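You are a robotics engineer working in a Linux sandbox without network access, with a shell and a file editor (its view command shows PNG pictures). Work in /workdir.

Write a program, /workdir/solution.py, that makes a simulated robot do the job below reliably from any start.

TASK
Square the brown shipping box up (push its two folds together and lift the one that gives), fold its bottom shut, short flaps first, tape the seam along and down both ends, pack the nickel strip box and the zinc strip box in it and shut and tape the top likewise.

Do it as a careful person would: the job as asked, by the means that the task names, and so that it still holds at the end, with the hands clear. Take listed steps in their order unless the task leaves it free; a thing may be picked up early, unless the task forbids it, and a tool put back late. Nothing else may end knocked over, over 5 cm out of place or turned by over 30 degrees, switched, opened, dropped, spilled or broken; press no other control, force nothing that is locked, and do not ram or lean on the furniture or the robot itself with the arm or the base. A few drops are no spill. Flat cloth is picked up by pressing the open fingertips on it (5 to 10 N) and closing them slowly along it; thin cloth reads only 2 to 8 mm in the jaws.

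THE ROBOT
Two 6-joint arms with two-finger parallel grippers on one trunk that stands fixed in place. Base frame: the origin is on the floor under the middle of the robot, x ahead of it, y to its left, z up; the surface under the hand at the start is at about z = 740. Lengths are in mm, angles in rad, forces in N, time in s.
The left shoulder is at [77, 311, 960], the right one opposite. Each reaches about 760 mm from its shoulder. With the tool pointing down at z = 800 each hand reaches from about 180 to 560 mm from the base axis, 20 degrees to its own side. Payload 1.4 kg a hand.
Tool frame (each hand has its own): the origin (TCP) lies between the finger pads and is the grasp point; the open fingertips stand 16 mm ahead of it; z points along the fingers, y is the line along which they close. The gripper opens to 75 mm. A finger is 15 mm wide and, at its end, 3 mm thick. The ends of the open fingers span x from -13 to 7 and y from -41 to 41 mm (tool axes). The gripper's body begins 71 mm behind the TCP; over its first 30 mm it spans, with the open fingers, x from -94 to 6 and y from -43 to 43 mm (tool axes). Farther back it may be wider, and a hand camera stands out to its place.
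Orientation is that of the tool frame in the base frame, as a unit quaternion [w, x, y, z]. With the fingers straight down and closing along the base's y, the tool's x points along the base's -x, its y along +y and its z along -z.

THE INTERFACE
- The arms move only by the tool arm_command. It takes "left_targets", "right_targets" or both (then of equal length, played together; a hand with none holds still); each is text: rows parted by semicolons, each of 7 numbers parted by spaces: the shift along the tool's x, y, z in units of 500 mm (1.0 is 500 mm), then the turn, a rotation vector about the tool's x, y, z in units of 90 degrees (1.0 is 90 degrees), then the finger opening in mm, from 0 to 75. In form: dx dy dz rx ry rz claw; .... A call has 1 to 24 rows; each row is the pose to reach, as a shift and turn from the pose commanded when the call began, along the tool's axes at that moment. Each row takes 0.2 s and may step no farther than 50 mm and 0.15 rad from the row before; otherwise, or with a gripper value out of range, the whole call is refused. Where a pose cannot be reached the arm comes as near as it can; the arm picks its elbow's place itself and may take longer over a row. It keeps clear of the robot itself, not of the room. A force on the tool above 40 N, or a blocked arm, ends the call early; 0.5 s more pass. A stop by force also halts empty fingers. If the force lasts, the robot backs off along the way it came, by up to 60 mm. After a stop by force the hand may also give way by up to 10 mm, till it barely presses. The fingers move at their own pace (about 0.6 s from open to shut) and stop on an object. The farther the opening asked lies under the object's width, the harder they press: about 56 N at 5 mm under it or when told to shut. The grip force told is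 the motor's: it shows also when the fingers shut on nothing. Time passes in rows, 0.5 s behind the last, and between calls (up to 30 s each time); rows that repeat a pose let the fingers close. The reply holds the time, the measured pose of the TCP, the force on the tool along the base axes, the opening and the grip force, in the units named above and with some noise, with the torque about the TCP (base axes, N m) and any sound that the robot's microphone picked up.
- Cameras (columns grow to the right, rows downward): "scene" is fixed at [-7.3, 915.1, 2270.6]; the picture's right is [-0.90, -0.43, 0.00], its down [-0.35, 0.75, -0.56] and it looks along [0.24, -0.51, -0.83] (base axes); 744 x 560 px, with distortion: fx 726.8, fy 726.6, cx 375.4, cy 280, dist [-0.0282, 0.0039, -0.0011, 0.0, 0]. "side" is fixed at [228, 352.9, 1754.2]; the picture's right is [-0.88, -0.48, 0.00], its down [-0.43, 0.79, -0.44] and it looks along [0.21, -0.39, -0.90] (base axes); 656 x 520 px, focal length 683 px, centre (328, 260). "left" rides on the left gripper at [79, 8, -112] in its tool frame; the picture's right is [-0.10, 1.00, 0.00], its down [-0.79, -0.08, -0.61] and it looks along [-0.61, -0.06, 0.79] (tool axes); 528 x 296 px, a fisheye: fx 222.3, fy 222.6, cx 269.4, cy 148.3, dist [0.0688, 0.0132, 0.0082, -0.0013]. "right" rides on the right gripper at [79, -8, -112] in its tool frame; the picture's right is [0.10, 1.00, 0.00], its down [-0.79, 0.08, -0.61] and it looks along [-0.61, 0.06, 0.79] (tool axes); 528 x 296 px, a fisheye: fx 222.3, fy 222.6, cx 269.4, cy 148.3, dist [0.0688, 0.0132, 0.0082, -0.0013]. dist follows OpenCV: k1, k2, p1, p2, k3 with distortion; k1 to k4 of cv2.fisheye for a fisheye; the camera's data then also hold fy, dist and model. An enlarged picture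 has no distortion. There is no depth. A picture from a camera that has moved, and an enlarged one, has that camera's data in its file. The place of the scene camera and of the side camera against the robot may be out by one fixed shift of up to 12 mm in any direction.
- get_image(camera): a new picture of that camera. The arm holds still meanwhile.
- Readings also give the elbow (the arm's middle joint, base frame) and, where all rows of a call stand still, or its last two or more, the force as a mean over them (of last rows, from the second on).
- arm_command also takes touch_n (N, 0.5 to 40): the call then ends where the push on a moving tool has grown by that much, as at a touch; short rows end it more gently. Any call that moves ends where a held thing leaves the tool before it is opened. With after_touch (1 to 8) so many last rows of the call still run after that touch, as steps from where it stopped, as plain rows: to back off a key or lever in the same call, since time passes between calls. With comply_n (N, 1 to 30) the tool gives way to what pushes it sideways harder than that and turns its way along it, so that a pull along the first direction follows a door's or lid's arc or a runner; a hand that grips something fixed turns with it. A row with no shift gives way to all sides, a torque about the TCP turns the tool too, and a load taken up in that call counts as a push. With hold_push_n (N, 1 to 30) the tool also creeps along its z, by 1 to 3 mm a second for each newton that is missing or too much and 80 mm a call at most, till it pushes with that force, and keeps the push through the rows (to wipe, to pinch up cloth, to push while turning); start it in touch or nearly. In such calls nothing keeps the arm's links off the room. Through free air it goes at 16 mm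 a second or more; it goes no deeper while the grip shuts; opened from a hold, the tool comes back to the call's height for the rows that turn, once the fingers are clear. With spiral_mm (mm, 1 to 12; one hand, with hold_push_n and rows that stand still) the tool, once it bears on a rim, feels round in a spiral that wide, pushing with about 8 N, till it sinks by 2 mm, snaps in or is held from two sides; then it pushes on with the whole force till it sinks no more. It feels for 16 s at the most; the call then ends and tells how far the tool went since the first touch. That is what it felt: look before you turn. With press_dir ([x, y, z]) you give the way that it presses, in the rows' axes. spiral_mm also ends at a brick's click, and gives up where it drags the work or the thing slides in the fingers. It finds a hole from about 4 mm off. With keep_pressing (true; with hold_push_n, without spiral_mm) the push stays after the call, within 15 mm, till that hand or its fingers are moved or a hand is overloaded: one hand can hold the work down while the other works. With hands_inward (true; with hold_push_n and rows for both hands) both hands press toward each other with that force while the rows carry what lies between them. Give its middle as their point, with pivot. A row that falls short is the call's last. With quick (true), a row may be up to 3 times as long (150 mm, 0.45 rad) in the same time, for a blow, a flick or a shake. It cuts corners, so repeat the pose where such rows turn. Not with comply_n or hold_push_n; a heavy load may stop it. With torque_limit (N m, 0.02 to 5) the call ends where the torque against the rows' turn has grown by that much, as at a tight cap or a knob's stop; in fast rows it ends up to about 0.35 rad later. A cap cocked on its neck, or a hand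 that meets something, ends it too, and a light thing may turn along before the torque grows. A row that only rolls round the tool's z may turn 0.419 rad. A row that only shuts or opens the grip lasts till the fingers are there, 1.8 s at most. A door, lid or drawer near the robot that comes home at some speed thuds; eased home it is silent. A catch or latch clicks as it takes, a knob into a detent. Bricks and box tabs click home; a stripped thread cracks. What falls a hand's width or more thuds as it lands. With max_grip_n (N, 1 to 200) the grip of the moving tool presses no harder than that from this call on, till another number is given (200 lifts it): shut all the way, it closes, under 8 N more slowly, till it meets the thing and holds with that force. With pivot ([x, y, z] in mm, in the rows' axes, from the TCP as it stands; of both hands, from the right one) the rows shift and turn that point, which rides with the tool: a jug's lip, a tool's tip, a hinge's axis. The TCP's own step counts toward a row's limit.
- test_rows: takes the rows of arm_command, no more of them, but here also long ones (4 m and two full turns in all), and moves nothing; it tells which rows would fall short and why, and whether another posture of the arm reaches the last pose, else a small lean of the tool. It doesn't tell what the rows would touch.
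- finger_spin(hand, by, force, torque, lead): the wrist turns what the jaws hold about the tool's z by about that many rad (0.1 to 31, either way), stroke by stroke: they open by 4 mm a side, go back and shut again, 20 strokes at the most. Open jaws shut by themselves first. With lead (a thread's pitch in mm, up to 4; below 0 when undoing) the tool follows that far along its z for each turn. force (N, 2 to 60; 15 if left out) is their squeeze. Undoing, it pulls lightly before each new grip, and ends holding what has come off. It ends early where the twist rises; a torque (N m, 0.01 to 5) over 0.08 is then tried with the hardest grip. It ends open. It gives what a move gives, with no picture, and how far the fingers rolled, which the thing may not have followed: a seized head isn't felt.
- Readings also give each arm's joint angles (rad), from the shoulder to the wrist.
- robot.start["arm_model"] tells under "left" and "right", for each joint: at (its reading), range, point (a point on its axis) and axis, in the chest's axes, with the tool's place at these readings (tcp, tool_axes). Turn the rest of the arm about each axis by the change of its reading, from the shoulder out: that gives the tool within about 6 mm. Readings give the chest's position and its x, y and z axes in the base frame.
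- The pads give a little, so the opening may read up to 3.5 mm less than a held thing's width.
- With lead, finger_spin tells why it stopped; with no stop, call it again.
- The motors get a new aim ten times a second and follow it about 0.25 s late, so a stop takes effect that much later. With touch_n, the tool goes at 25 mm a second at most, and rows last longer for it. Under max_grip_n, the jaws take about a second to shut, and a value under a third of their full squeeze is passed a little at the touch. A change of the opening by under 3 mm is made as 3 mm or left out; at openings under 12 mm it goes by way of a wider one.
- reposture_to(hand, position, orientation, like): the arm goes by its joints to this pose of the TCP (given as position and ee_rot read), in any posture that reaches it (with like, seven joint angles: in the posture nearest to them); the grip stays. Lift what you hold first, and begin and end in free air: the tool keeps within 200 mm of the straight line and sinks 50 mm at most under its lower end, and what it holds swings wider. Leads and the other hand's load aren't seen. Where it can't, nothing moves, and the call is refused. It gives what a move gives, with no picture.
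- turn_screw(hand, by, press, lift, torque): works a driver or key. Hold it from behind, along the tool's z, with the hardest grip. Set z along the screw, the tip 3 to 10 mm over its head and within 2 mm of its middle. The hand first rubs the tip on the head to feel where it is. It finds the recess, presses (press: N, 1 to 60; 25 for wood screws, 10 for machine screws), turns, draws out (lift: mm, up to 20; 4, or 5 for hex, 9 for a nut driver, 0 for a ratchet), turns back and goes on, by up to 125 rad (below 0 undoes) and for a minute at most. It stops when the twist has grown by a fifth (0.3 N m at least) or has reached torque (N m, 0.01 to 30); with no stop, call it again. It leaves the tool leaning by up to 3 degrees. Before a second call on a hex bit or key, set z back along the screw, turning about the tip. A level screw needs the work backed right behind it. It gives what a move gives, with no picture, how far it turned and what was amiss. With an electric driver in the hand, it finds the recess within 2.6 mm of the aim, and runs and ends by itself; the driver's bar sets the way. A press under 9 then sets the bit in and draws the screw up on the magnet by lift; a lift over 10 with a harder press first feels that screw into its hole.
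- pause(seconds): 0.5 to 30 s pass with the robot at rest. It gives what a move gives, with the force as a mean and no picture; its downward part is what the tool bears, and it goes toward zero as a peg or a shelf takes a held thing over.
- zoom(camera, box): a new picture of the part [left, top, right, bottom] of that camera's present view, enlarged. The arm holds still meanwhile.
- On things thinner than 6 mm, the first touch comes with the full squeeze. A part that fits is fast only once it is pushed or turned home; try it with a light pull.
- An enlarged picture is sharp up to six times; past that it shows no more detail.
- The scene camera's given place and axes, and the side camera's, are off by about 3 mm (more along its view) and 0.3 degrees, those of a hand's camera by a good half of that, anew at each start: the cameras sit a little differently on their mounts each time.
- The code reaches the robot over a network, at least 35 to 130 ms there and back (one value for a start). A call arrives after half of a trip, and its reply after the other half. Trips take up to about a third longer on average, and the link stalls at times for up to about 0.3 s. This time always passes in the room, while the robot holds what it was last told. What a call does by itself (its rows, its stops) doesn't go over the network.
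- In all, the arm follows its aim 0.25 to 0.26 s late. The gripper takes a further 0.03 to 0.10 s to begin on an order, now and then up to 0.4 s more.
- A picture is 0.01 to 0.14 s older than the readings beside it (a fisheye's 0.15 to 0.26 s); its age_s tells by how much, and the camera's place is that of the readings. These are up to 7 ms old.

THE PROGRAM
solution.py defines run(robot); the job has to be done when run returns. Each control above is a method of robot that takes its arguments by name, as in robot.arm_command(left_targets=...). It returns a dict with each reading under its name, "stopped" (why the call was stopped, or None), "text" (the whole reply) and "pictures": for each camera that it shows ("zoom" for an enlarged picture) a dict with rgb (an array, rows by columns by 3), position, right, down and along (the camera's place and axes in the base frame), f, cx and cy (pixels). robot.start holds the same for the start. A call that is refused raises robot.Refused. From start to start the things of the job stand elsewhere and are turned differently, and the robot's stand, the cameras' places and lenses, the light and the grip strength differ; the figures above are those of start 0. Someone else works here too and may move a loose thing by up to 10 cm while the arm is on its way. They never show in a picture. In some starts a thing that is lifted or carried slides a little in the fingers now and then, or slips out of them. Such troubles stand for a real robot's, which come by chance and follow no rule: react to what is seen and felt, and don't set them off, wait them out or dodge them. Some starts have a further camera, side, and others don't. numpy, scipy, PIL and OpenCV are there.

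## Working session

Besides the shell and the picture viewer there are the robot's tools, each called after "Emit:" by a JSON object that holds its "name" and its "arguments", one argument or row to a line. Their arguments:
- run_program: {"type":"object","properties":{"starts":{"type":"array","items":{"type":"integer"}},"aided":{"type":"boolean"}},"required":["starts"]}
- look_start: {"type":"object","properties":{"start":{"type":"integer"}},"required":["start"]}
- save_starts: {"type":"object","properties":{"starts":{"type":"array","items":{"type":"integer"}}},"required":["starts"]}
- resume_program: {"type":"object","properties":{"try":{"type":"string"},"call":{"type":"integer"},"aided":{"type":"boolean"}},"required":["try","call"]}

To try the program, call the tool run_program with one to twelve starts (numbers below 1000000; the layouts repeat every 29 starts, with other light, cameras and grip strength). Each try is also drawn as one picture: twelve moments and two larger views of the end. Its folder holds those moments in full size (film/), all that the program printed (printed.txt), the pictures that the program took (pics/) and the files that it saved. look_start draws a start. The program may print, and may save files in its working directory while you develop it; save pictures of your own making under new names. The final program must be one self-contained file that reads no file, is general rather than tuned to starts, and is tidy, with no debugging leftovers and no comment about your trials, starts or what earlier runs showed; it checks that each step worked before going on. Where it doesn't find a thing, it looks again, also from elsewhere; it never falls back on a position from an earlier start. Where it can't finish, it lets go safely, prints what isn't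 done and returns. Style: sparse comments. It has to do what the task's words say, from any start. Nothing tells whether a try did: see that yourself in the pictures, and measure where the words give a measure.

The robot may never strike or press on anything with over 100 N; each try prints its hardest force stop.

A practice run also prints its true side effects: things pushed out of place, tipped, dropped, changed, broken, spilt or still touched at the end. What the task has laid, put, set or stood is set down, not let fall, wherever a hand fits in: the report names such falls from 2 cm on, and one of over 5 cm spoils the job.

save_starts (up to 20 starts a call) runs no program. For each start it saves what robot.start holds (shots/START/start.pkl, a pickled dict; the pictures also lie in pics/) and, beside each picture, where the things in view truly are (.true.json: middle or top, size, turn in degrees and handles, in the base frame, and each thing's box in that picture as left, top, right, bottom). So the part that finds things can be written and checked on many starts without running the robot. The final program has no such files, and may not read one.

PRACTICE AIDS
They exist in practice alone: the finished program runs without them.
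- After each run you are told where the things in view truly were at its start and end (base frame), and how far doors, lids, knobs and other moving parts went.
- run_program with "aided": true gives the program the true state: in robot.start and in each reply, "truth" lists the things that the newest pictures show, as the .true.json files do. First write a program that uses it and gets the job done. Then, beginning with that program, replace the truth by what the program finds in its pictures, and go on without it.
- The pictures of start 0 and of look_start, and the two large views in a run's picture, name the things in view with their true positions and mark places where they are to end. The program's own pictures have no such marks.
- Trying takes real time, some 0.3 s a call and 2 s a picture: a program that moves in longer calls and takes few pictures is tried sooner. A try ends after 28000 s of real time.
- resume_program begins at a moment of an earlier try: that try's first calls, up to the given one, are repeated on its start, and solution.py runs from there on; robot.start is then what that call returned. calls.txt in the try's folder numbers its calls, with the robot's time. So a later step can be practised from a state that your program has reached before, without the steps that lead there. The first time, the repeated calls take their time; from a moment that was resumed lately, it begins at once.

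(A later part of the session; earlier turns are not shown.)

```bash
cd /workdir; cat src/c_see.py src/d_things.py
```

```text
# ---------------------------------------------------------------- seeing

# Each colour as a depth in u = log(R/G), v = log(B/G): positive inside.
COLOURS = {
    "card": lambda u, v: np.minimum(u - v - 0.35, 0.45 - u - v),
    "red": lambda u, v: np.minimum(u - 0.55, u + v - 0.4),
    "gun": lambda u, v: u - v - 0.9,
    "nickel": lambda u, v: np.minimum(v - u - 0.42, -0.17 - u),
    "zinc": lambda u, v: np.minimum(-0.55 - u - v, -0.25 - u),
    "table": lambda u, v: np.minimum(np.minimum(-0.1 - u - v, 0.5 + u + v), 0.3 - np.abs(u - v)),
}
CARD_CHROMA = vec(0.27, -0.33)
# Spreads of the six joint offsets, the base shift, and the camera's shift and turn on its mount.
HAND_ERROR = np.r_[rad([0.5, 0.7, 0.7, 2.5, 2.5, 2.5]), [0.8] * 3, [1.7] * 3, rad([0.17] * 3)]
HAND_PLAY = np.r_[rad([0.08, 0.12, 0.12, 0.3, 0.35, 0.3]), [0.5] * 3, [0.1] * 3, rad([0.03] * 3)]
FIXED_ERROR = np.r_[[0] * 9, [8] * 3, rad([0.3] * 3)]
FIXED_PLAY = FIXED_ERROR / 4
BLEED = 0.4  # px by which a colour may reach beyond its edge


class Eye:
    def __init__(self, name, arm=None):
        self.name, self.arm, self.mount_error, self.cast, self.mount = name, arm, np.zeros(6), np.zeros(2), None
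        self.play = HAND_PLAY if arm else FIXED_PLAY
        self.spread = np.diag(HAND_ERROR if arm else FIXED_ERROR)
        if arm:  # the readings are true near the middle of an arm's reach
            p, _, axes, points = arm.chain.links(arm.chain.solve(vec(300, 300 * arm.side, 800), DOWN)[0])
            self.spread[6:9, :6] = -np.cross(axes, p - points).T * HAND_ERROR[:6]

    @property
    def error(self):
        return np.r_[self.arm.error if self.arm else np.zeros(9), self.mount_error]

    @error.setter
    def error(self, values):
        self.mount_error = values[9:]
        if self.arm:
            self.arm.error = values[:9]


class View:
    def __init__(self, eye, picture, arms):
        self.eye, self.play, self.lens = eye, eye.play, {k: v for k, v in picture.items() if k != "rgb"}
        self.p, self.R = vec(*picture["position"]), aim(vec(*picture["along"]), vec(*picture["right"]))
        if eye.arm:
            self.joints = eye.arm.joints
            p, R = eye.arm.chain.pose(self.joints)
            self.mount = R.T @ (self.p - p), R.T @ self.R
            eye.mount = eye.mount or self.mount
        else:
            self.mount = self.p, self.R
        self.settle(eye.error)
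        rgb = cv2.GaussianBlur(picture["rgb"].astype(np.float32), (0, 0), 0.8) + 4
        self.chroma, self.light = np.log(rgb[..., ::2] / rgb[..., 1:2]), rgb.max(2)
        hidden = np.zeros(rgb.shape[:2], np.uint8)
        for arm in arms:
            for i, part in enumerate(arm.parts(arm.joints + arm.error[:6], arm.gap)):
                part = part[(part - self.p) @ self.R[:, 2] > 0.1 * norm(part - self.p, axis=1)]
                if len(part) > 2 and (arm is not eye.arm or i < 3):
                    cv2.fillConvexPoly(hidden, cv2.convexHull(np.int32(self.project(part))), 1)
        self.clear = (cv2.dilate(hidden, np.ones((7, 7))) == 0) & (cv2.erode(self.light, np.ones((3, 3))) > 14)

    def settle(self, error):
        """Sets the camera's pose for these errors; returns how it shifts and turns with each."""
        p, R, J = np.zeros(3), np.eye(3), np.zeros((6, 15))
        if self.eye.arm:
            p, R, axes, points = self.eye.arm.chain.links(self.joints + error[:6])
            J[:3, :6], J[3:, :6] = np.cross(axes, p + R @ self.mount[0] - points).T, axes.T
        J[:3, 6:9], J[:3, 9:12], J[3:, 12:] = np.eye(3), R, R
        self.p, self.R = p + error[6:9] + R @ (self.mount[0] + error[9:12]), R @ rot(error[12:]) @ self.mount[1]
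        return J

    def project(self, points):
        lens, local = self.lens, (points - self.p) @ self.R
        if lens.get("model") == "fisheye":
            r = norm(local[:, :2], axis=1) + 1e-9
            a = np.minimum(np.arctan2(r, local[:, 2]), 1.5)
            flat = local[:, :2] * (a * np.polyval([*lens["dist"][::-1], 1], a * a) / r)[:, None]
        else:
            k1, k2, p1, p2, k3 = lens.get("dist", np.zeros(5))
            x, y = np.clip(local[:, :2] / np.maximum(local[:, 2:], 1), -1.5, 1.5).T
            r = x * x + y * y
            gain = np.polyval([k3, k2, k1, 1], r) + 2 * p1 * y + 2 * p2 * x
            flat = np.c_[x * gain + p2 * r, y * gain + p1 * r]
        return flat * (lens["f"], lens.get("fy", lens["f"])) + (lens["cx"], lens["cy"])

    def depth(self, colour):
        """How far inside a colour each pixel is; NaN where the robot is in the way."""
        u, v = np.moveaxis(self.chroma - self.eye.cast, 2, 0)
        return np.where(self.clear, COLOURS[colour](u, v), np.nan).astype(np.float32)

    def outline(self, blocks, spacing):
        """Points on the silhouette of the blocks: block index, place in it, pixel and outward normal."""
        index, place, along = [], [], []
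        for i, j in product(range(len(blocks)), range(3)):
            n = int(2 * norm(blocks[i, j + 1]) / spacing + 0.5)
            for a, b, t in product((-1, 1), (-1, 1), (np.arange(n) + 0.5) / max(n, 1) * 2 - 1):
                index.append(i)
                place.append((1, *np.roll((t, a, b), j)))
                along.append(unit(blocks[i, j + 1]))
        index, place = np.array(index), np.array(place)
        points = np.einsum("nk,nkd->nd", place, blocks[index])
        rays = points - self.p
        out = np.cross(rays, along)
        out *= (0.3 * norm(rays, axis=1) / self.lens["f"] / (norm(out, axis=1) + 1e-9))[:, None]
        plus, minus = hits(self.p, rays + out, blocks), hits(self.p, rays - out, blocks)
        keep = plus != minus
        points, out = points[keep], (out * np.where(plus, -1, 1)[:, None])[keep]
        pixels = self.project(points)
        tangent = self.project(points + np.array(along)[keep]) - pixels
        normal = tangent[:, ::-1] * (1, -1) / (norm(tangent, axis=1)[:, None] + 1e-9)
        normal *= np.sign(((self.project(points + out) - pixels) * normal).sum(1))[:, None]
        return index[keep], place[keep], pixels, normal


def sample(image, pixels):
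    if not pixels.size:
        return np.zeros(pixels.shape[:2])
    pixels = pixels.astype(np.float32)
    return cv2.remap(image, pixels[..., 0], pixels[..., 1], cv2.INTER_LINEAR, borderValue=np.nan)


def edge_offsets(depth, pixels, normals, reach):
    """Along each normal, how far off the colour ends; NaN where it doesn't, and whether it was in view."""
    t = np.arange(-reach - 2, reach + 3)
    d = sample(depth, pixels[:, None] + normals[:, None] * t[:, None])
    ends = (d[:, :-3] > 0) & (d[:, 1:-2] > 0) & (d[:, 2:-1] <= 0) & (d[:, 3:] <= 0)
    offsets = np.where(ends, t[1:-2] + d[:, 1:-2] / np.maximum(d[:, 1:-2] - d[:, 2:-1], 1e-6), np.inf)
    offsets = offsets[np.arange(len(d)), np.abs(offsets).argmin(1)]
    return np.where(np.isinf(offsets), np.nan, offsets), np.isfinite(d[:, reach:reach + 5]).all(1)


class Fit:
    """Fits a shape's silhouette to the edges of its colour in some views, with the play of each camera.

    `x` are the shape's parameters, `spread` how well they are known, `score` the share of the outline that fits.
    With `calibrate`, the errors of the arms and cameras are found along with them."""

    def __init__(self, shape, x, spread, views, colour, calibrate=False, reaches=(24, 16, 10, 6, 4, 3, 3), spacing=9, start=None):
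        x, spread, n = vec(*x), vec(*spread), len(x)
        eyes = list(dict.fromkeys(view.eye for view in views)) if calibrate else []
        size = n + 16 * len(views) + 15 * len(eyes)
        maps = np.zeros((len(views), 15, size))
        for i, view in enumerate(views):
            maps[i, :, n + 15 * i:n + 15 * i + 15] = np.diag(view.play)
            if calibrate:
                j = n + 16 * len(views) + 15 * eyes.index(view.eye)
                maps[i, :, j:j + 15] = view.eye.spread
        depths, z = [view.depth(colour) for view in views], np.zeros(size)
        z[:n] = 0 if start is None else (start - x) / spread
        for reach in reaches:
            now = x + z[:n] * spread
            blocks = shape(now)
            changes = np.array([shape(now + 0.01 * d) - blocks for d in np.diag(spread)]) * 100
            H, g, self.counts = np.eye(size), -z, []
            for bleed, (view, depth, A) in enumerate(zip(views, depths, maps), n + 15 * len(views)):
                twist = view.settle(A @ z + (0 if calibrate else view.eye.error)) @ A
                index, place, pixels, normals = view.outline(blocks, spacing)
                offsets, shown = edge_offsets(depth, pixels + normals * BLEED * z[bleed], normals, reach)
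                found = np.isfinite(offsets)
                self.counts.append(((np.abs(offsets[shown]) < 2).sum(), shown.sum()))
                index, place, pixels, normals, offsets = (a[found] for a in (index, place, pixels, normals, offsets))
                points = np.einsum("nk,nkd->nd", place, blocks[index])
                slope = np.stack([((view.project(points + d) - pixels) * normals).sum(1) for d in np.eye(3)], 1)
                J = -np.c_[slope, np.cross(points - view.p, slope)] @ twist
                J[:, :n], J[:, bleed] = np.einsum("nk,pnkd,nd->np", place, changes[:, index], slope), BLEED
                weight = 1 / (1 + (offsets * 4 / reach) ** 2) / (0.8 + reach / 8) ** 2
                H, g = H + (J.T * weight) @ J, g + (J.T * weight) @ offsets
            z = z + np.linalg.solve(H, g)
        self.x, self.spread = x + z[:n] * spread, np.sqrt(np.diag(np.linalg.inv(H))[:n]) * spread
        self.blocks = shape(self.x)
        self.matched, shown = np.sum(self.counts, axis=0)
        self.score = self.matched / max(shown, 15)
        self.play = norm(z[n:n + 15 * len(views)].reshape(-1, 15), axis=1)
        self.errors = {eye: eye.spread @ e for eye, e in zip(eyes, z[size - 15 * len(eyes):].reshape(-1, 15))}
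        for view in views:
            view.settle(view.eye.error)


CELL, MARGIN = 5, 60
GRID = np.stack(np.meshgrid(np.arange(0, 900, CELL), np.arange(-800, 600, CELL), indexing="ij"), 2)


def plan_view(views, colour, height):
    """How many of the views show a colour at each point of a level grid."""
    points = np.dstack([GRID, np.full(GRID.shape[:2], height)]).reshape(-1, 3)
    return sum(np.float32(sample(view.depth(colour), view.project(points).reshape(GRID.shape)) > 0) for view in views)


def best_place(points, images, yaws, near, within):
    """The place and turn on the grid at which the points, each on its image, gather most."""
    far, best = 1e4 * (norm(GRID - vec(*near), axis=2) > within), (-np.inf, None)
    for yaw in yaws:
        total = -far
        for (i, j), image in zip(np.round((points @ Rz(yaw).T)[:, :2] / CELL).astype(int) + MARGIN, images):
            total = total + image[i:i + GRID.shape[0], j:j + GRID.shape[1]]
        if total.max() > best[0]:
            best = total.max(), vec(*GRID.reshape(-1, 2)[total.argmax()], yaw)
    return best[1]


def search(blocks, views, colour, yaws, near=(400, -100), within=480):
    """Where on the table most of a shape shows its colour."""
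    pitch = norm(np.ptp(corners(blocks), axis=0)) / 14
    points = np.vstack([b[0] + np.array(list(product(*[np.linspace(-0.9, 0.9, 2 + int(2 * norm(h) / pitch))
                                                       for h in b[1:]]))) @ b[1:] for b in blocks])
    points = points[np.unique(np.round(points / pitch * 2), axis=0, return_index=True)[1]]
    heights = TABLE + np.round(points[:, 2] / 12) * 12
    votes = {z: np.pad(plan_view(views, colour, z) - plan_view(views, "table", z) / 2, MARGIN) for z in np.unique(heights)}
    return best_place(points, [votes[z] for z in heights], yaws, near, within)


def find_table(views, seed):
    """The table's bounds, and the place of the leaflet that hides its far part."""
    green = np.uint8(plan_view(views, "table", TABLE) > 1)
    solid = cv2.morphologyEx(green, cv2.MORPH_OPEN, np.ones((5, 5)))
    count, labels = cv2.connectedComponents(cv2.dilate(solid, np.ones((9, 9))))
    solid *= np.isin(labels, labels[norm(GRID - seed[:2], axis=2) < 260]).astype(np.uint8)
    rows, columns = np.flatnonzero(solid.sum(1) > 16), np.flatnonzero(solid.sum(0) > 16)
    bounds = GRID[rows[[0, -1]], columns[[0, -1]]]
    rim = [(vec(0, y, 0), -X) for y in range(-200, 201, 10)] + [(vec(x, 210 * k, 0), Y * k) for x in range(10, 70, 10) for k in (-1, 1)]
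    points = np.array([p + out * d for d in (6, 16, -6, -16) for p, out in rim])
    image = np.pad(np.float32(green), MARGIN)
    images = [image] * (2 * len(rim)) + [-2 * image] * (2 * len(rim))
    return bounds, best_place(points, images, range(-24, 25, 2), (620, bounds[:, 1].mean() + 80), 220)
# ---------------------------------------------------------------- the things

LONG, SHORT, CARD, FLAP = 200.0, 140.0, 3.5, 70.4
HINGE = (46.0, 42.0)  # of the long and short flaps, from the middle of the walls
FLAP_WIDTH = (195.0, 132.0)


def carton(shear=90, upper=(0, 0, 0, 0), lower=(0, 0, 0, 0)):
    """Walls and flaps about the middle of the box, x along the long walls; sides in the order -y, +x, +y, -x."""
    edges = [LONG * X, SHORT * vec(cos(shear), sin(shear), 0)]
    blocks = []
    for i in range(4):
        sign, kind = 1 if i < 2 else -1, i % 2
        along = unit(edges[kind]) * sign
        out = cross(along, Z)
        middle = edges[1 - kind] * (sign if kind else -sign) / 2 + out * CARD / 2
        blocks.append([middle, edges[kind] / 2 + along, out * CARD / 2, Z * HINGE[kind]])
        for end, angle in ((1, upper[i]), (-1, lower[i])):
            tip = Z * end * cos(angle) - out * sin(angle)
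            blocks.append([middle + Z * end * HINGE[kind] + tip * FLAP / 2, along * FLAP_WIDTH[kind] / 2,
                           cross(along, tip) * CARD / 2, tip * FLAP / 2])
    return np.array(blocks)


def lying(shear=2.3):
    """The box on a long wall, its bottom towards -x; the origin is under the middle of that wall."""
    blocks = carton(shear)
    blocks[:, 0] += vec(cos(shear), sin(shear), 0) * SHORT / 2 + Y * CARD
    return blocks @ np.c_[-Y, Z, -X].T


def on_table(blocks, x):
    return placed(blocks, Rz(x[2]), vec(x[0], x[1], TABLE))


RISE = {"bottom": HINGE[0] + FLAP, "top": HINGE[0] + 1}
RIM = {end: TABLE + rise + HINGE[0] for end, rise in RISE.items()}


def lying_box(x):
    """x: place, turn and shear."""
    return on_table(lying(*x[3:]), x)


def standing_box(x, end):
    """The box with that end up. x: place, turn of the long walls, shear and the four upper flaps' angles."""
    x = np.r_[x, (90, 0, 0, 0, 0)[len(x) - 3:]]
    return on_table(placed(carton(x[3], x[4:], [90 * (end == "top")] * 4), np.eye(3), Z * RISE[end]), x)


def shut_box(x, end):
    return standing_box(np.r_[x, [90] * 5], end)


def disc(centre, radius, half, count=6):
    return [block(centre, (radius * cos(90 / count), radius * sin(90 / count), half), Rz(180 * i / count)) for i in range(count)]


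STRIP = np.array([block((0, 0, 18), (50, 26, 18))])
# The gun as it lies, x towards its head: its red handle and hub, its handle and roll from close by, and all of it.
HANDLE = block((-88, -16.5, 29), (64, 10, 15))
GUN_RED = np.array([HANDLE, *disc((36, 9.5, 54.5), 36, 1)])
GUN_NEAR = np.array([block((-89, -16.5, 29), vec(64, 10.5, 15) - 3.5 * np.roll(cut, i)) for cut in ((0, 1, 1), (1, 0.3, 0.3))
                     for i in range(3)] + disc((37, 9, 29), 54, 24, 12))
GUN = np.array([HANDLE, *disc((37, 9, 29), 54, 29)[::2], block((105, -42, 29), (50, 21, 29))])
ROLLER = vec(141.5, -50.5, 29)
# The leaflet's sloping face and what is behind it, from the middle of its foot.
LEAFLET = np.array([block(Ry(20) @ vec(40, 0, 141), (40, 212, 141), Ry(20))])
```

```bash
cd /workdir; cat src/e_look.py src/f_moves.py src/g_plan.py
```

```text
# ---------------------------------------------------------------- looking about

CAMERA = vec(79, 0, -112)
# Camera places and picture headings that between them show each joint's offset.
SURVEY = {"right": [((220, -300, 1080), 90), ((380, -100, 1080), 90), ((150, -200, 1160), 90),
                    ((150, -200, 1080), 270), ((300, -200, 1080), 270), ((380, -200, 1080), 300)],
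          "left": [((300, 200, 1020), 60), ((380, 100, 1080), 60), ((220, 0, 1080), 60),
                   ((220, -100, 1080), 210), ((300, -100, 1080), 240), ((300, 100, 1080), 240)]}
LOOSE = {"gun": (GUN_RED, GUN, "red", 360), "nickel": (STRIP, STRIP, "nickel", 180), "zinc": (STRIP, STRIP, "zinc", 180)}


def viewpoint(place, target, up=180, gap=None):
    """The goal that puts the hand's camera at a place, with the target clear of the fingers."""
    return Goal(place, aim(vec(*target) - place, vec(cos(up), sin(up), 0)) @ Ry(24), gap, at=CAMERA)


class Watcher(Arms):
    def __init__(self, robot):
        super().__init__(robot)
        self.eyes = {arm: Eye(arm.name, arm) for arm in self.both}
        self.eyes["scene"] = Eye("scene")
        self.places = {}
        self.obstacles["leaflet"] = [block((820, 0, 880), (270, 900, 140))]
        self.obstacles["box"] = [block((400, 0, TABLE), (900, 900, 80))]

    def look(self, who, hiding=None):
        eye = self.eyes[who]
        return View(eye, self.call("get_image", camera=eye.name)["pictures"][eye.name], hiding or self.both)

    def look_from(self, arm, goal):
        self.travel(arm, goal, hold=2)
        return self.look(arm)

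    def calibrate(self):
        """Learns the arms' and cameras' errors from many views of the flat carton; returns the views."""
        self.park()
        views = [self.look(who) for who in self.eyes]
        x = search(lying(), views, "card", range(-90, 90, 6))
        target = lying_box(x)[:, 0].mean(0)
        views = []
        for arm in self.both:
            goals = [viewpoint(place, target, up) for place, up in SURVEY[arm.name]]
            views += [self.look_from(arm, goal) for goal in goals if arm.solve(goal)[1] > 0]
            views.append(self.look_from(arm, viewpoint((240, 330 * arm.side - 120, 1120), (430, 310 * arm.side - 140, TABLE))))
            self.park(arm)
        views.append(self.look("scene"))
        fit = Fit(lying_box, x, (30, 30, 8), views, "card", calibrate=True)
        self.log("calibration", fit.x, fit.score, fit.play.max())
        if fit.score < 0.7 or fit.play.max() > 4.5 or any(good < 0.35 * shown for good, shown in fit.counts if shown > 80):
            raise Trouble("the views of the flat box do not agree")
        inside = corners(fit.blocks * vec(1, 0.8, 0.8, 0.8)[:, None])
        for eye, error in fit.errors.items():
            eye.error, samples = error, []
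            for view in (view for view in views if view.eye is eye):
                view.settle(error)
                pixels = view.project(inside)[None]
                samples.append(sample(view.chroma, pixels)[sample(view.depth("card"), pixels) > 0])
            if sum(map(len, samples)) > 20:
                eye.cast = np.median(np.vstack(samples), axis=0) - CARD_CHROMA
        for arm in self.both:
            arm.resync()
        self.places["box"] = facing(fit.x, views)
        return views

    def survey(self):
        views = self.calibrate()
        self.bounds, self.leaflet = find_table(views, self.places["box"])
        self.obstacles["leaflet"] = on_table(LEAFLET, self.leaflet)
        self.obstacles["box"] = lying_box(self.places["box"])
        for name in LOOSE:
            self.note(name, self.fit_loose(name, views).x)

    def note(self, name, x):
        self.places[name] = x
        self.obstacles[name] = on_table(LOOSE[name][1], x)

    def gaze(self, arm, target, offsets):
        """A view of the target from the best of some offsets; their y is towards the arm's side."""
        goals = [viewpoint(target + vec(x, y * arm.side, z), target, 180 - turn * arm.side)
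                 for x, y, z in offsets for turn in (0, 30, 60, -30)]
        return self.look_from(arm, best_of(goals, lambda goal: np.minimum(self.margins(arm, [goal]), 35)))

    def fit_loose(self, name, views, x=None):
        shape, _, colour, period = LOOSE[name]
        if x is None:
            x = search(shape, views, colour, range(0, period, 6), (450, self.bounds[:, 1].mean()), 450)
        fit = Fit(lambda x: on_table(shape, x), x, (10, 10, 8), views, colour, reaches=(12, 8, 6, 4, 3, 3), spacing=5)
        fit.good = fit.score > 0.55 and fit.matched > 25
        self.log(name, fit.x, fit.score, fit.matched)
        return fit

    def find_loose(self, name):
        """Looks at the gun or a strip box from above; if it isn't there, looks for it from farther off."""
        arm = self.right if name == "gun" else self.left
        for height in (260, 380, 330):
            x = self.places[name]
            offsets = [(dx, dy, height) for dx in (-70, -140, 0, -210) for dy in (0, 80)]
            views = [self.gaze(arm, vec(x[0], x[1], TABLE + 25), offsets), self.look("scene")]
            fit = self.fit_loose(name, views, x)
            if not fit.good:
                fit = self.fit_loose(name, views)
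            self.note(name, fit.x)
            if fit.good and norm(fit.x[:2] - x[:2]) < 60:
                return fit.x
        raise Trouble("the %s was not found" % name)

    def fit_box(self, shape, x, spread, views):
        fit = Fit(shape, x, spread, views, "card")
        fit.good = fit.score > 0.65 and fit.matched > 60
        self.log("box", fit.x, fit.score, fit.matched, fit.play)
        return fit

    def find_box(self, shape, guesses, spread):
        """Looks at the box from both sides; if it isn't as expected, searches and looks again from higher up."""
        def best(views, guesses):
            return max((self.fit_box(shape, x, spread, views) for x in guesses), key=lambda fit: fit.good + fit.score)

        def searched(views, x):
            blocks = placed(shape(np.r_[0, 0, 0, x[3:]]), np.eye(3), -TABLE * Z)
            return np.r_[search(blocks, views, "card", x[2] + np.arange(-72, 73, 6), x[:2], 200), x[3:]]

        self.obstacles["box"] = shape(guesses[0])
        for height in (1120, 1170):
            target = corners(shape(guesses[0])).mean(0)
            offsets = [(dx, dy, height - target[2]) for dx in (-130, -190, -70) for dy in (190, 250)]
            views = [self.gaze(arm, target, offsets) for arm in self.both]
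            self.park()
            views.append(self.look("scene"))
            fit = best(views, guesses)
            if not fit.good:
                guesses = [searched(views, x) for x in guesses]
                fit = best(views, guesses)
            if fit.good:
                self.places["box"], self.obstacles["box"], self.box_shape = fit.x, fit.blocks, shape
                return fit.x
        raise Trouble("the box was not found as it should be")

    def confirm_box(self, *arms):
        """A last look before touching the box, to see that it is still where it was."""
        x = self.places["box"]
        fit = Fit(lambda y: self.box_shape(np.r_[y, x[3:]]), x[:3], (4, 4, 2), [self.look(who) for who in (*arms, "scene")],
                  "card", reaches=(10, 6, 4, 3))
        self.log("confirm", fit.x - x[:3], fit.score, fit.counts)
        if fit.score < 0.45 or norm(fit.x[:2] - x[:2]) > 9:
            raise Trouble("the box has been moved")

    def log(self, *a):
        pass


def facing(x, views):
    """The flat carton's place or its half turn, whichever has a dark slot between the upper flaps."""
    def slot(x):
        points = np.array([(along * k, across - 40, 9) for across in range(-12, 13, 2) for along in range(60, 110, 5) for k in (-1, 1)])
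        points = points @ Rz(x[2]).T + (*x[:2], TABLE)
        total = 0
        for view in views:
            light = sample(np.where(view.clear, np.log(view.light), np.nan), view.project(points)[None]).reshape(13, -1)
            total += np.nansum(np.minimum(light[0], light[-1]) - light[4:9].min(0))
        return total

    x = max(x, vec(*(x[:2] - 140 * Rz(x[2])[:2, 1]), x[2] + 180), key=slot)
    return vec(*x[:2], wrap(x[2]))


# ---------------------------------------------------------------- the hands' ways, each in the frame of its work

def from_local(x, p, height=TABLE):
    return Rz(x[2]) @ p + (x[0], x[1], height)


def to_local(x, p, height=TABLE):
    return Rz(-x[2]) @ (p - (x[0], x[1], height))


def framed(x, goals, height=TABLE):
    """Goals given about the place x = (x, y, turn), in the base frame."""
    if not isinstance(goals, Goal):
        return [framed(x, goal, height) for goal in goals]
    return goals.but(p=from_local(x, goals.p, height), R=Rz(x[2]) @ goals.R, force=Rz(x[2]) @ goals.force)


def backstop(y, z, force=(0, 0, 0)):
    return Goal((0, y, z), Rx(-35) @ DOWN, 0, force, (0, -2.5, 16))


def lifter(y, z, gap=7, force=(0, 0, 0)):
    return Goal((0, y, z), Rx(38) @ DOWN, gap, force, (0, gap / 2 + 2.5, 16))


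def rising_wall(shear, push=0):
    """The lifting fingers on the wall that rises, a little under its fold."""
    under, slope = np.clip((shear - 20) * 0.4, 0, 18), max(shear, 69)
    p = 135 * vec(-cos(shear), sin(shear)) - under * vec(-cos(slope), sin(slope)) - min(3, under / 3) * vec(sin(shear), cos(shear))
    return lifter(p[0] - 100, p[1] + 2, force=push * Y)


def on_fold(shear, press=0, radius=135):
    return lifter(-100 - radius * cos(shear), 2 + radius * sin(shear), force=-press * Z)


def flap_fingers(dip):
    return aim(vec(cos(dip), 0, -sin(dip)), -Y)


def hook(tilt, dip, depth, gap, shift=(0, 0, 0)):
    """The lower finger under the upper long flap of the lying box, as that tilts about its far end."""
    p = vec(115.5, -15, 0) + Ry(tilt) @ vec(-231, 0, 143) + shift
    return Goal(p, flap_fingers(dip), gap, at=(0, gap / 2, 16 - depth))


HOOKING = [hook(0, 60, 0, 75, (-20, 0, 70)), hook(0, 55, 15, 75, (-15, 0, 0)), hook(0, 40, 48, 75, (-4, 0, -3)),
           *(hook(tilt, 40 - tilt, 50, gap) for tilt, gap in ((5, 60), (10, 45), (15, 28), (20, 12)))]


def raising(start, end):
    """From the hooked box at `start` until it stands at `end`, whose x lies along the short walls."""
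    first = vec(*(start[:2] + Rz(start[2])[:2, 0] * 31), start[2])
    goals = []
    for tilt, lift in [(20, 12), *((tilt, 15) for tilt in range(30, 91, 10)), (90, -1)]:
        p = Ry(tilt) @ vec(-115.5, -15, 71.5) + Z * (lift + 73 * cos(tilt) + 115.5 * sin(tilt))
        goals.append(framed(first + (end - first) * (tilt - 20) / 70, Goal(p, flap_fingers(tilt), 0, at=(0, 0, -34))))
    return goals + [goals[-1].but(65 * Z, gap=40, R=Rz(30) @ Ry(-14) @ Rz(-30) @ goals[-1].R)]


def on_flap(side, half, radius, angle, lean, force=0, back=0, pitch=0):
    """A fingertip on the flap that is hinged `half` to that side, folded in by `angle`."""
    out = Y * side
    along, normal = Z * cos(angle) - out * sin(angle), out * cos(angle) + Z * sin(angle)
    R = Rx(-side * lean) @ Ry(-pitch) @ DOWN
    return Goal(out * half - X * back + along * radius + normal * 3, R, 0, -force * normal, (0, 0, 14))


def on_short(side, *pose):
    return on_flap(side, 102, *pose, back=35).but(-4 * Z)


def on_long(side, radius, angle, force=0):
    return on_flap(side, 72, radius, angle, 45, force, pitch=10)


def holding(x, y, z, press=0):
    """The left fingertip on the shut flaps, leaning far out of the gun's way."""
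    return Goal((x, y, z + 2), Rx(-55) @ DOWN, 0, -press * Z, (0, -2.5, 15))


def pinching(side, x, z, half, squeeze=0):
    return Goal((x, side * half, z), Rx(-side * 45) @ Ry(-10) @ DOWN, 0, -side * squeeze * Y, (0, -side * 2.5, 15))


def on_strip(x, turn, pitch=0, along=0, height=TABLE):
    return framed((x[0], x[1], x[2] + turn), Goal((along, 0, 31), Ry(-pitch) @ DOWN, 75, at=(0, 0, 0)), height)


def on_handle(lean):
    return Goal(ROLLER + (-195, 33.5, -6), Ry(-lean) @ DOWN, 75, at=(0, 0, 0))


HALF_RUN, BEND = 99.0, 17.0
CORNER = HALF_RUN + np.pi / 2 * BEND


def track(way):
    """The roller's middle, the normal into the box and the tangent, `way` from mid-seam towards -x."""
    turn = np.sign(way) * np.clip((abs(way) - HALF_RUN) / BEND, 0, np.pi / 2)
    normal, tangent = vec(np.sin(turn), 0, -np.cos(turn)), vec(-np.cos(turn), 0, -np.sin(turn))
    beyond = np.sign(way) * max(abs(way) - CORNER, 0)
    return vec(-np.clip(way, -HALF_RUN, HALF_RUN), 0, -3) - BEND * normal + beyond * tangent, normal, tangent


def way_of(p):
    along, up = abs(p[0]) - HALF_RUN, p[2] + 3
    if along <= 0 and up > -4:
        return -p[0]
    return -np.sign(p[0]) * (CORNER - up if up <= 0 else HALF_RUN + BEND * np.arctan2(along, up))


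def gun_turn(slope):
    """The gun's axes with its handle raised by `slope` from the way it goes."""
    return np.c_[vec(cos(slope), 0, -sin(slope)), vec(sin(slope), 0, cos(slope)), -Y]


def taping(grip, way, out=0, steer=0, slope=None):
    """The hand that holds the gun by `grip`, with the roller on its track or `out` from it."""
    p, normal, _ = track(way)
    slope = slope or np.interp(way, [-CORNER - 45, -CORNER, -90, 0, 95], [79, 73, 68, 54, 40])
    return Goal(p - out * normal, rot(-normal * rad(steer)) @ gun_turn(slope) @ grip.R, 0, at=roller_in(grip))


def roller_in(grip):
    return grip.R.T @ (ROLLER - grip.p)


def slid(grip, x):
    """The grip after the held thing has shifted by x[:3] and turned by x[3:] degrees about it."""
    R = rot(-rad(x[3:]))
    return grip.but(p=grip.p - R @ x[:3], R=R @ grip.R)


def carried(blocks, grip, p, R):
    return placed(blocks, R @ grip.R.T, p - R @ grip.R.T @ grip.p)


def in_hand(blocks, grip):
    return (corners(blocks) - grip.tcp) @ grip.R


# ---------------------------------------------------------------- choosing where to work

STRIPS = ("nickel", "zinc")
MOVABLE = ("arm", "box", *STRIPS)


def lengthwise(x):
    """The same place, with x along the long walls and away from the robot."""
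    return vec(x[0], x[1], wrap(x[2], 180))


def crosswise(x):
    """The same place, with x along the short walls and away from the robot."""
    return vec(x[0], x[1], wrap(x[2] - 90, 180))


def sweep(start, end, pivot=(0, 0), count=6):
    """Places from one to another, turning about a pivot; the shift is done before the turn is."""
    a, b = (x[:2] + Rz(x[2])[:2, :2] @ pivot for x in (start, end))
    turns = np.linspace(start[2], end[2], count + 1)
    return [vec(*(a + (b - a) * min(1, 1.5 * i / count) - Rz(turn)[:2, :2] @ pivot), turn) for i, turn in enumerate(turns)]


class Planner(Watcher):
    def room(self, blocks, ignore=MOVABLE):
        others = [b for name, b in self.obstacles.items() if name not in ("table", *ignore)]
        return distance(corners(blocks), np.vstack(others)).min()

    def support(self, x, half):
        """How far a rectangle at this place keeps inside the table's edges."""
        points = corners(on_table([block((0, 0, 0), (*half, 0))], x))[:, :2]
        return np.r_[points.min(0) - self.bounds[0], self.bounds[1] - points.max(0)].min()

    def short_flap_margins(self, x, end):
        frame, poses = crosswise(x), ((95, -35, 35), (60, 30, 35), (52, 130, 22))
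        return [self.room(standing_box(x, end)) - 15, self.support(x, (102, 72)) + 5,
                *(self.margins(arm, framed(frame, [on_short(arm.side, *p) for p in poses], RIM[end]), MOVABLE) for arm in self.both)]

    def squaring_margins(self, x):
        flat, end = x[:3], vec(x[3], x[4], x[2])
        return [self.room(lying_box(flat)) - 10, self.support(flat, (70, 130)), 45 - abs(x[2]), 90 - norm(end - flat) / 2,
                self.support(flat + (0, 200, 0), (1, 1)) + 30,
                self.margins(self.left, framed(flat, [backstop(112, 3), backstop(112, 50)]), ("table", *MOVABLE)),
                self.margins(self.right, framed(flat, [lifter(-251, 3), on_fold(90), on_fold(138)]), ("table", *MOVABLE)),
                self.margins(self.right, framed(flat, HOOKING[:3]) + raising(flat, end)[::3], MOVABLE),
                *self.short_flap_margins(end + (0, 0, 90), "bottom")]

    def sealing_margins(self, x, end):
        """x: the box's place, the hand's lean on the gun, and how far the tape goes down the ends."""
        grip, last = on_handle(x[3]), CORNER + x[4]
        rolling = [taping(grip, -last, 8), taping(grip, -CORNER), taping(grip, -90), taping(grip, CORNER + 10, 8),
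                   *(taping(grip, way, 0, steer) for way in (90, last) for steer in (-2, 2))]
        margins = [self.support(x, (102, 72)) + (5 if end == "bottom" else 35), (x[4] - 32) * 3, 45 - abs(x[3] - 20) * 1.3,
                   self.margins(self.right, framed(x, rolling, RIM[end]), ("table", "gun", *MOVABLE), in_hand(GUN, grip)),
                   self.margins(self.left, framed(x, [holding(-70, -9, 50), holding(0, 50, 0)], RIM[end]), MOVABLE)]
        for arm in self.both:
            goals = [on_long(arm.side, 95, -35), on_long(arm.side, 50, 90)]
            goals += [pinching(arm.side, -8, z, 80) for z in (-82, 35)] if end == "bottom" else []
            margins.append(self.margins(arm, framed(x, goals, RIM[end]), MOVABLE))
        return margins

    def gun_margins(self, x, lean):
        goal = framed(x, on_handle(lean))
        goals = [goal.but(shift) for shift in (0, -35 * goal.R[:, 2], -75 * goal.R[:, 2], 60 * Z, 120 * Z)]
        return self.margins(self.right, goals, ("table", "gun", *MOVABLE))

    def plan_sites(self):
        near = max(self.bounds[0, 0] + 95, 365)
        x = optimum([(near, y, 0, near - 15, y / 2 - 50) for y in range(-180, 121, 30)], (15, 20, 8, 15, 20), self.squaring_margins)
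        self.sites = {"flat": x[:3], "bottom flaps": vec(x[3], x[4], x[2] + 90)}
        self.sites["top flaps"] = optimum([(near - 15, y, 90) for y in range(-120, 81, 40)], (15, 20, 8),
                                          lambda x: self.short_flap_margins(x, "top") + [60 - abs(x[2] - 90) * 2])
        far = min(self.leaflet[0] - 160, 430)
        for end in RIM:
            options = [(far, y, turn, 22 - turn / 2, 38) for y, turn in ((-180, 0), (-140, 0), (-120, 10), (-90, 15), (-60, 20), (0, 20), (60, 23))]
            self.sites[end] = optimum(options, (-15, 20, 6, 6, -3), lambda x: self.sealing_margins(x, end))
        self.sites["landing"] = vec(max(self.bounds[0, 0] + 125, 385), self.sites["bottom"][1] / 2, 0)

    def work_area(self):
        """Everything that the box and the hands near the table will pass over."""
        flat = self.sites["flat"]
        area = [on_table([block((0, -70, 0), (116, 172, 60))], x) for x in sweep(self.places["box"][:3], flat, (0, -70))]
        area.append(on_table([block((45, 150, 0), (60, 50, 60))], flat))
        return np.vstack(area + [on_table(disc((0, 0, 0), 130, 60), x) for x in map(self.sites.get, ("bottom flaps", "bottom", "landing"))])
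```

```bash
cd /workdir; sed -n 1,290p src/h_job.py
```

```text
# ---------------------------------------------------------------- the job

STRIP_MASS, GUN_MASS = 0.15, 0.5
PRESS, HOLD = 7.5, 13  # on the gun's roller, and on the flaps beside it
STRIP_GAP, GUN_GAP, CARD_GAP = (45, 57), (15, 28), (0.5, 8)
OFF_CENTRE = -30  # of the grip on a strip box, so that the palm fits between the walls


def apart(a, b):
    return norm(a[:2] - b[:2]), abs(wrap(a[2] - b[2], 180))


class Job(Planner):
    gun_home = None

    def find_lying(self, *shears):
        return self.find_box(lying_box, [np.r_[self.places["box"][:3], shear] for shear in shears], (15, 15, 6, 0.3 if shears == (2.3,) else 8))

    def find_standing(self, end, *flaps):
        """flaps: the likely pairs of angles of the short and the long flaps."""
        guesses = [np.r_[self.places["box"][:3], 90, long, short, long, short] for short, long in flaps or [(0, 0)]]
        return self.find_box(partial(standing_box, end=end), guesses, (15, 15, 6, 3, 8, 8, 8, 8))

    def attempt(self, step, *arguments, arms=None, tries=3):
        """Does a step, backing off and beginning it anew when it goes wrong."""
        for _ in range(tries - 1):
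            try:
                return step(*arguments)
            except Trouble as trouble:
                self.log("retry", trouble)
                self.retreat(*(arms or self.both))
        return step(*arguments)

    def retreat(self, *arms):
        for arm in arms:
            arm.resync()
            if arm.goal.p[2] < 960:
                self.move({arm: arm.goal.but(30 * Z - 35 * arm.goal.R[:, 2])}, step=15)

    def check_grip(self, arm, least, most):
        if not least < arm.gap < most:
            arm.unload()
            raise Trouble("the %s hand does not hold what it should" % arm.name)

    def set_down(self, arm, goal, least, most, gap=75):
        self.move({arm: goal.but(20 * Z, gap=0)}, step=12, hold=2)
        self.firm_up(arm)
        self.move({arm: goal.but(-5 * Z, gap=0, force=arm.goal.force)}, step=8, hold=2)
        self.log("down", arm.lag(), arm.goal.force)
        self.check_grip(arm, least, most)
        arm.unload()
        self.move({arm: arm.goal.but()})
        self.grip(arm, gap)

    def strip_margins(self, name, x, *grip):
        goals = [on_strip(x, *grip).but(lift * Z) for lift in (0, 35, 70)]
        return np.r_[self.margins(self.left, goals, ("arm", "table", "box", name)) + 15,
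                     self.margins(self.left, goals, {"arm", *self.obstacles} - {"shelf"})[len(goals):] + 7]

    def take_strip(self, name, pitches=(0,), along=0):
        """Picks a strip box up; returns the hand's pitch on it."""
        arm, x = self.left, self.find_loose(name)
        turn, pitch = best_of(product((0, 180), pitches), lambda o: [self.strip_margins(name, x, *o, along), 40 - abs(o[1]) / 2])
        self.travel(arm, on_strip(x, turn, pitch, along).but(65 * Z), hold=2)
        fit = self.fit_loose(name, [self.look(arm)], x)
        if not fit.good or norm(fit.x[:2] - x[:2]) > 12:
            raise Trouble("the %s strip box has been moved" % name)
        goal = on_strip(fit.x, turn, pitch, along)
        self.move({arm: [goal.but(30 * Z), goal]}, step=15)
        self.grip(arm, 0)
        self.check_grip(arm, *STRIP_GAP)
        arm.mass, arm.held = STRIP_MASS, in_hand(STRIP, on_strip((0, 0, 0), 0, pitch, along, 0))
        del self.obstacles[name]
        self.move({arm: arm.goal.but(50 * Z)}, step=15)
        self.check_grip(arm, *STRIP_GAP)
        return pitch

    def stow(self, name, area):
        """Moves a strip box out of the work area, to where the left hand can take it from straight above."""
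        def room(spot):
            blocks = on_table(STRIP, spot)
            return [distance(corners(blocks), area).min() + 15, self.room(blocks, ("arm", "box", "shelf", name)) - 15,
                    self.support(spot, (50, 26)) + 10]

        def reach(spot, *grip):
            return max(self.strip_margins(name, spot, turn, *grip).min() for turn in (0, 180))

        spots = [vec(*spot) for spot in product(range(210, 600, 25), np.arange(self.bounds[1, 1] - 40, -60, -25), (0, 90))]
        spots = sorted(spots, key=lambda spot: -worst(room(spot)))[:60]
        pitch = self.take_strip(name, (0, 10, -10, 20, -18, 30))
        spot = best_of(spots, lambda spot: [*room(spot), reach(spot, pitch), reach(spot, 0, OFF_CENTRE)])
        goal = on_strip(spot, best_of((0, 180), lambda turn: self.strip_margins(name, spot, turn, pitch)), pitch)
        self.log("stow", name, spot, pitch, room(spot), reach(spot, pitch), reach(spot, 0, OFF_CENTRE))
        self.travel(self.left, goal.but(55 * Z, gap=0))
        self.set_down(self.left, goal, *STRIP_GAP)
        self.note(name, spot)
        self.move({self.left: self.left.goal.but(70 * Z, force=0 * Z)})

    def within_reach(self, name):
        return max(self.strip_margins(name, self.places[name], turn, 0, OFF_CENTRE).min() for turn in (0, 180)) > 22

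    def clear_table(self):
        area = self.work_area()
        for name in sorted(STRIPS, key=lambda name: -self.places[name][1]):
            if distance(corners(on_table(STRIP, self.places[name])), area).min() < 8 or not self.within_reach(name):
                self.attempt(self.stow, name, area)

    def drag(self, x):
        """Slides and turns the flat box to its site under two fingertips."""
        site = self.sites["flat"]
        places = sweep(x[:3], vec(*site[:2], x[2] + np.clip(wrap(site[2] - x[2]), -100, 100)), (0, -70))

        def way(arm, slant, lean, pitch):
            spot = Rz(slant - (places[0][2] + places[-1][2]) / 2) @ Y * 100 * arm.side + (0, -70, 7)
            return [Goal(from_local(place, spot), Rx(-arm.side * lean) @ Ry(-pitch) @ DOWN, 0, -4 * Z) for place in places]

        def margins(arm, *option):
            return np.r_[self.margins(arm, way(arm, *option)[::3], ("arm", "table", "box")), 35 - abs(option[0]) / 4]

        slants = {slant: {arm: best_of(product([slant], (15, 30), (0, 15, 30)), lambda o: margins(arm, *o)) for arm in self.both}
                  for slant in (0, 20, -20)}
        choice = best_of(slants.values(), lambda options: [margins(arm, *options[arm]) for arm in self.both])
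        ways = {arm: way(arm, *choice[arm]) for arm in self.both}
        self.log("drag", list(choice.values()), [margins(arm, *choice[arm]).min() for arm in self.both])
        self.meet({arm: goals[0].but(60 * Z, force=0 * Z) for arm, goals in ways.items()})
        self.move({arm: [goals[0].but(force=0 * Z), goals[0]] for arm, goals in ways.items()}, step=15, hold=2)
        self.move(ways, step=12, hold=2)
        self.firm_up(*self.both)
        self.log("dragged", *[arm.lag() for arm in self.both], *[arm.goal.force for arm in self.both])
        self.move({arm: [arm.goal.but(force=0 * Z), arm.goal.but(60 * Z, force=0 * Z)] for arm in self.both})

    def meet(self, goals):
        """Brings the hands to where a step on the box begins, and sees that the box is still there."""
        for arm, goal in goals.items():
            self.travel(arm, goal, hold=2)
        self.confirm_box(*self.both)

    def place_flat(self):
        def margin(x):
            return worst(self.squaring_margins(np.r_[x[:3], self.sites["bottom flaps"][:2]]))

        for _ in range(5):
            x = self.find_lying(2.3)
            if margin(x) > min(margin(self.sites["flat"]) - 8, 15) and apart(x, self.sites["flat"])[0] < 50:
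                self.sites["flat"] = x[:3]
                self.clear_table()
                return x
            self.clear_table()
            self.park(self.left)
            self.drag(x)
            self.places["box"] = self.sites["flat"]
        raise Trouble("the flat box does not follow the fingers")

    def pop(self, x):
        """Pushes the two folds together and lifts the one that gives; returns where the box is then."""
        left, right = self.both
        self.meet({left: framed(x, backstop(111, 50)), right: framed(x, lifter(-251, 50, 0))})

        def go(a=None, b=None, **options):
            self.move({arm: framed(x, goals) for arm, goals in ((left, a), (right, b)) if goals}, **options)

        def local(arm):
            return to_local(x, arm.point(arm.goal.at))

        go(backstop(111, 3, (0, 0, -2)), lifter(-251, 3, 0, (0, 0, -2)), step=15, hold=2)
        floor, stop = local(right)[2], local(left)[1]
        go(b=[lifter(-249, floor + 5, 0), lifter(-216, floor + 4, 0)], step=5)
        fold = local(right)[1]
        go(b=lifter(fold - 6, 16, 0))
        self.grip(right, 7)
        go(b=lifter(fold - 2, 5, force=(0, 0, -2)), step=5, hold=2)
        go(backstop(111, 3, (0, -6, -2)), lifter(fold, 5, force=(0, 8, 0)))
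        go(b=lifter(fold, 33, force=(0, 8, 0)), step=5)
        go(backstop(111, 3, (0, -18, -2)), lifter(fold, 33, force=(0, 18, -1.8)), hold=2)
        self.log("pop", floor, stop, fold, local(left), local(right))
        if local(right)[1] > fold + 20 or local(right)[2] < 20:
            raise Trouble("the fold did not rise")
        x = np.r_[x[:2] + Rz(x[2])[:2, 1] * (fold + 235), x[2]]
        go(framed((0, -fold - 235, 0), backstop(111, 3, (0, -4, -2)), 0), rising_wall(20, 4), step=8)
        return x

    def raise_wall(self, x, shear):
        """With the left fingertip behind the box, takes the wall past upright so that it springs back square."""
        left, right = self.both
        self.move({right: framed(x, [rising_wall(angle) for angle in range(int(shear) + 5, 91, 5)])})
        self.move({left: [left.goal.but(Rz(x[2]) @ shift, force=0 * Z) for shift in (vec(0, 25, 35), vec(0, 130, 130))]})
        self.move({right: framed(x, on_fold(90, 4))}, hold=2)
        self.move({right: framed(x, [on_fold(a, 4) if a < 112 else on_fold(a, 0, 132) for a in range(95, 141, 5)])}, hold=3)
        self.wait(5)
        self.move({right: framed(x, [*(on_fold(a) for a in range(135, 109, -5)), on_fold(100, 0, 160), on_fold(90, 0, 190)])})

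    def trim_square(self, x):
        """Rocks the box by its upper fold until it stands square."""
        goal = 90 + np.clip((90 - x[3]) * 1.2, -25, 25)
        self.meet({self.right: framed(x, on_fold(x[3], 0, 175))})
        self.move({self.right: framed(x, [on_fold(x[3], 0, 150), on_fold(x[3], 4)])}, step=8, hold=2)
        self.move({self.right: framed(x, [on_fold(a, 4) for a in np.linspace(x[3], goal, 6)])}, step=8, hold=4)
        self.move({self.right: framed(x, [on_fold((goal + 90) / 2, 0, 150), on_fold(90, 0, 190)])}, step=8)

    def square_up(self):
        x = self.pop(self.places["box"])
        self.raise_wall(x, 20)
        self.places["box"] = x
        for _ in range(5):
            x = self.find_lying(90)
            if abs(x[3] - 90) < 2.5:
                return
            self.trim_square(x)
        raise Trouble("the box does not stay square")

    def stand_up(self):
        arm, x, site = self.right, self.places["box"], self.sites["bottom flaps"]
        self.meet({arm: framed(x, HOOKING[0])})
        self.move({arm: framed(x, HOOKING[1:3])}, step=15)
        self.move({arm: framed(x, HOOKING[3:])}, step=10)
        self.grip(arm, 0)
        self.check_grip(arm, *CARD_GAP)
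        *carry, down, away = raising(x[:3], crosswise(site))
        self.move({arm: carry}, step=20)
        self.move({arm: down}, step=5, hold=2)
        self.grip(arm, 40)
        self.move({arm: away})
        self.places["box"] = site

    def shift_box(self, x, site, end):
        """Takes the standing box by a long flap and turns it to a site."""
        def way(option):
            arm, side, facing_, turn, pitch = option
            grip = Goal((0, 72 * side, 25), Rz(facing_) @ Ry(-pitch) @ DOWN, 50, at=(0, 0, 0))
            return [framed(place, grip, RIM[end]) for place in sweep(x[:3], vec(site[0], site[1], turn))]

        def margins(option):
            goals = way(option)
            return [self.margins(option[0], goals[::2] + [goals[0].but(70 * Z), goals[-1].but(70 * Z)], MOVABLE),
                    60 - abs(option[3] - x[2]) / 4 - abs(option[4]) / 2]

        nearest = x[2] + wrap(site[2] - x[2], 180)
        turns = {nearest, nearest - 180 * np.sign(nearest - x[2])} if abs(nearest - x[2]) > 60 else {nearest}
        option = best_of(product(self.both, (-1, 1), (0, 180), turns, (0, 15, 30, -12)), margins)
        self.log("shift", option[0].name, option[1:], np.min(margins(option)[0]))
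        arm, goals = option[0], way(option)
        self.meet({arm: goals[0].but(70 * Z)})
        self.move({arm: goals[0]}, step=20, hold=2)
        self.grip(arm, 0)
        self.check_grip(arm, *CARD_GAP)
        self.move({arm: [goal.but(10 * Z, gap=0) for goal in goals] + [goals[-1].but(-Z, gap=0)]}, step=15, hold=2)
        self.grip(arm, 40)
        self.move({arm: arm.goal.but(70 * Z)})

    def place_standing(self, end, name, margins, *flaps):
        """Looks at the box, and moves it to the named site unless the work can be done where it stands."""
        site = self.sites[name]
        enough = min(worst(margins(site, end)) - 6, 14)
        for _ in range(4):
            x = self.find_standing(end, *flaps)
            margin = worst(margins(np.r_[x[:2], site[2] + wrap(x[2] - site[2], 180), site[3:]], end))
            self.log("place", name, site, margin, enough)
            if margin > enough and apart(x, site)[0] < 40 or np.less(apart(x, site), (5, 2)).all():
                return x
            self.shift_box(x, site, end)
            self.places["box"] = site
        raise Trouble("the box does not follow the hand")

    def fold_short(self, end):
        """Bends both short flaps far in, so that they spring back no farther than to nearly shut."""
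        frame = crosswise(self.place_standing(end, end + " flaps", self.short_flap_margins))

        def go(poses, **options):
            self.move({arm: framed(frame, [on_short(arm.side, *p) for p in poses], RIM[end]) for arm in self.both}, **options)

        self.meet({arm: framed(frame, on_short(arm.side, 95, -35, 35), RIM[end]) for arm in self.both})
        go([(66, -25, 35), (62, -10, 35)], step=15)
        go([(60, 0, 35), (60, 15, 35, 2), (60, 30, 35, 3), (60, 45, 35, 3.5), (60, 60, 35, 4)], step=8)
        go([(56, 75, 30, 4), (56, 90, 30, 4), (52, 105, 22, 5), (52, 123, 22, 5), (52, 140, 22, 5)], step=8)
        self.log("short", *[to_local(frame, arm.point(), RIM[end]) for arm in self.both])
        self.wait(60)
        go([(52, angle, 25) for angle in (120, 100, 80, 60, 30)] + [(100, 0, 25)], step=15)

    def fold_long(self, end):
        """Shuts the long flaps and leaves the left fingertip holding both; returns the place of the seam."""
        left, right = self.both
        x, height = lengthwise(self.place_standing(end, end, self.sealing_margins, (78, 0))), RIM[end]

        def go(poses, **options):
            self.move({arm: framed(x, [on_long(arm.side, *p) for p in poses], height) for arm in self.both}, **options)

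        def tips():
            return vec(*(to_local(x, arm.point(), height)[1] for arm in self.both))

        self.meet({arm: framed(x, on_long(arm.side, 95, -35), height) for arm in self.both})
```

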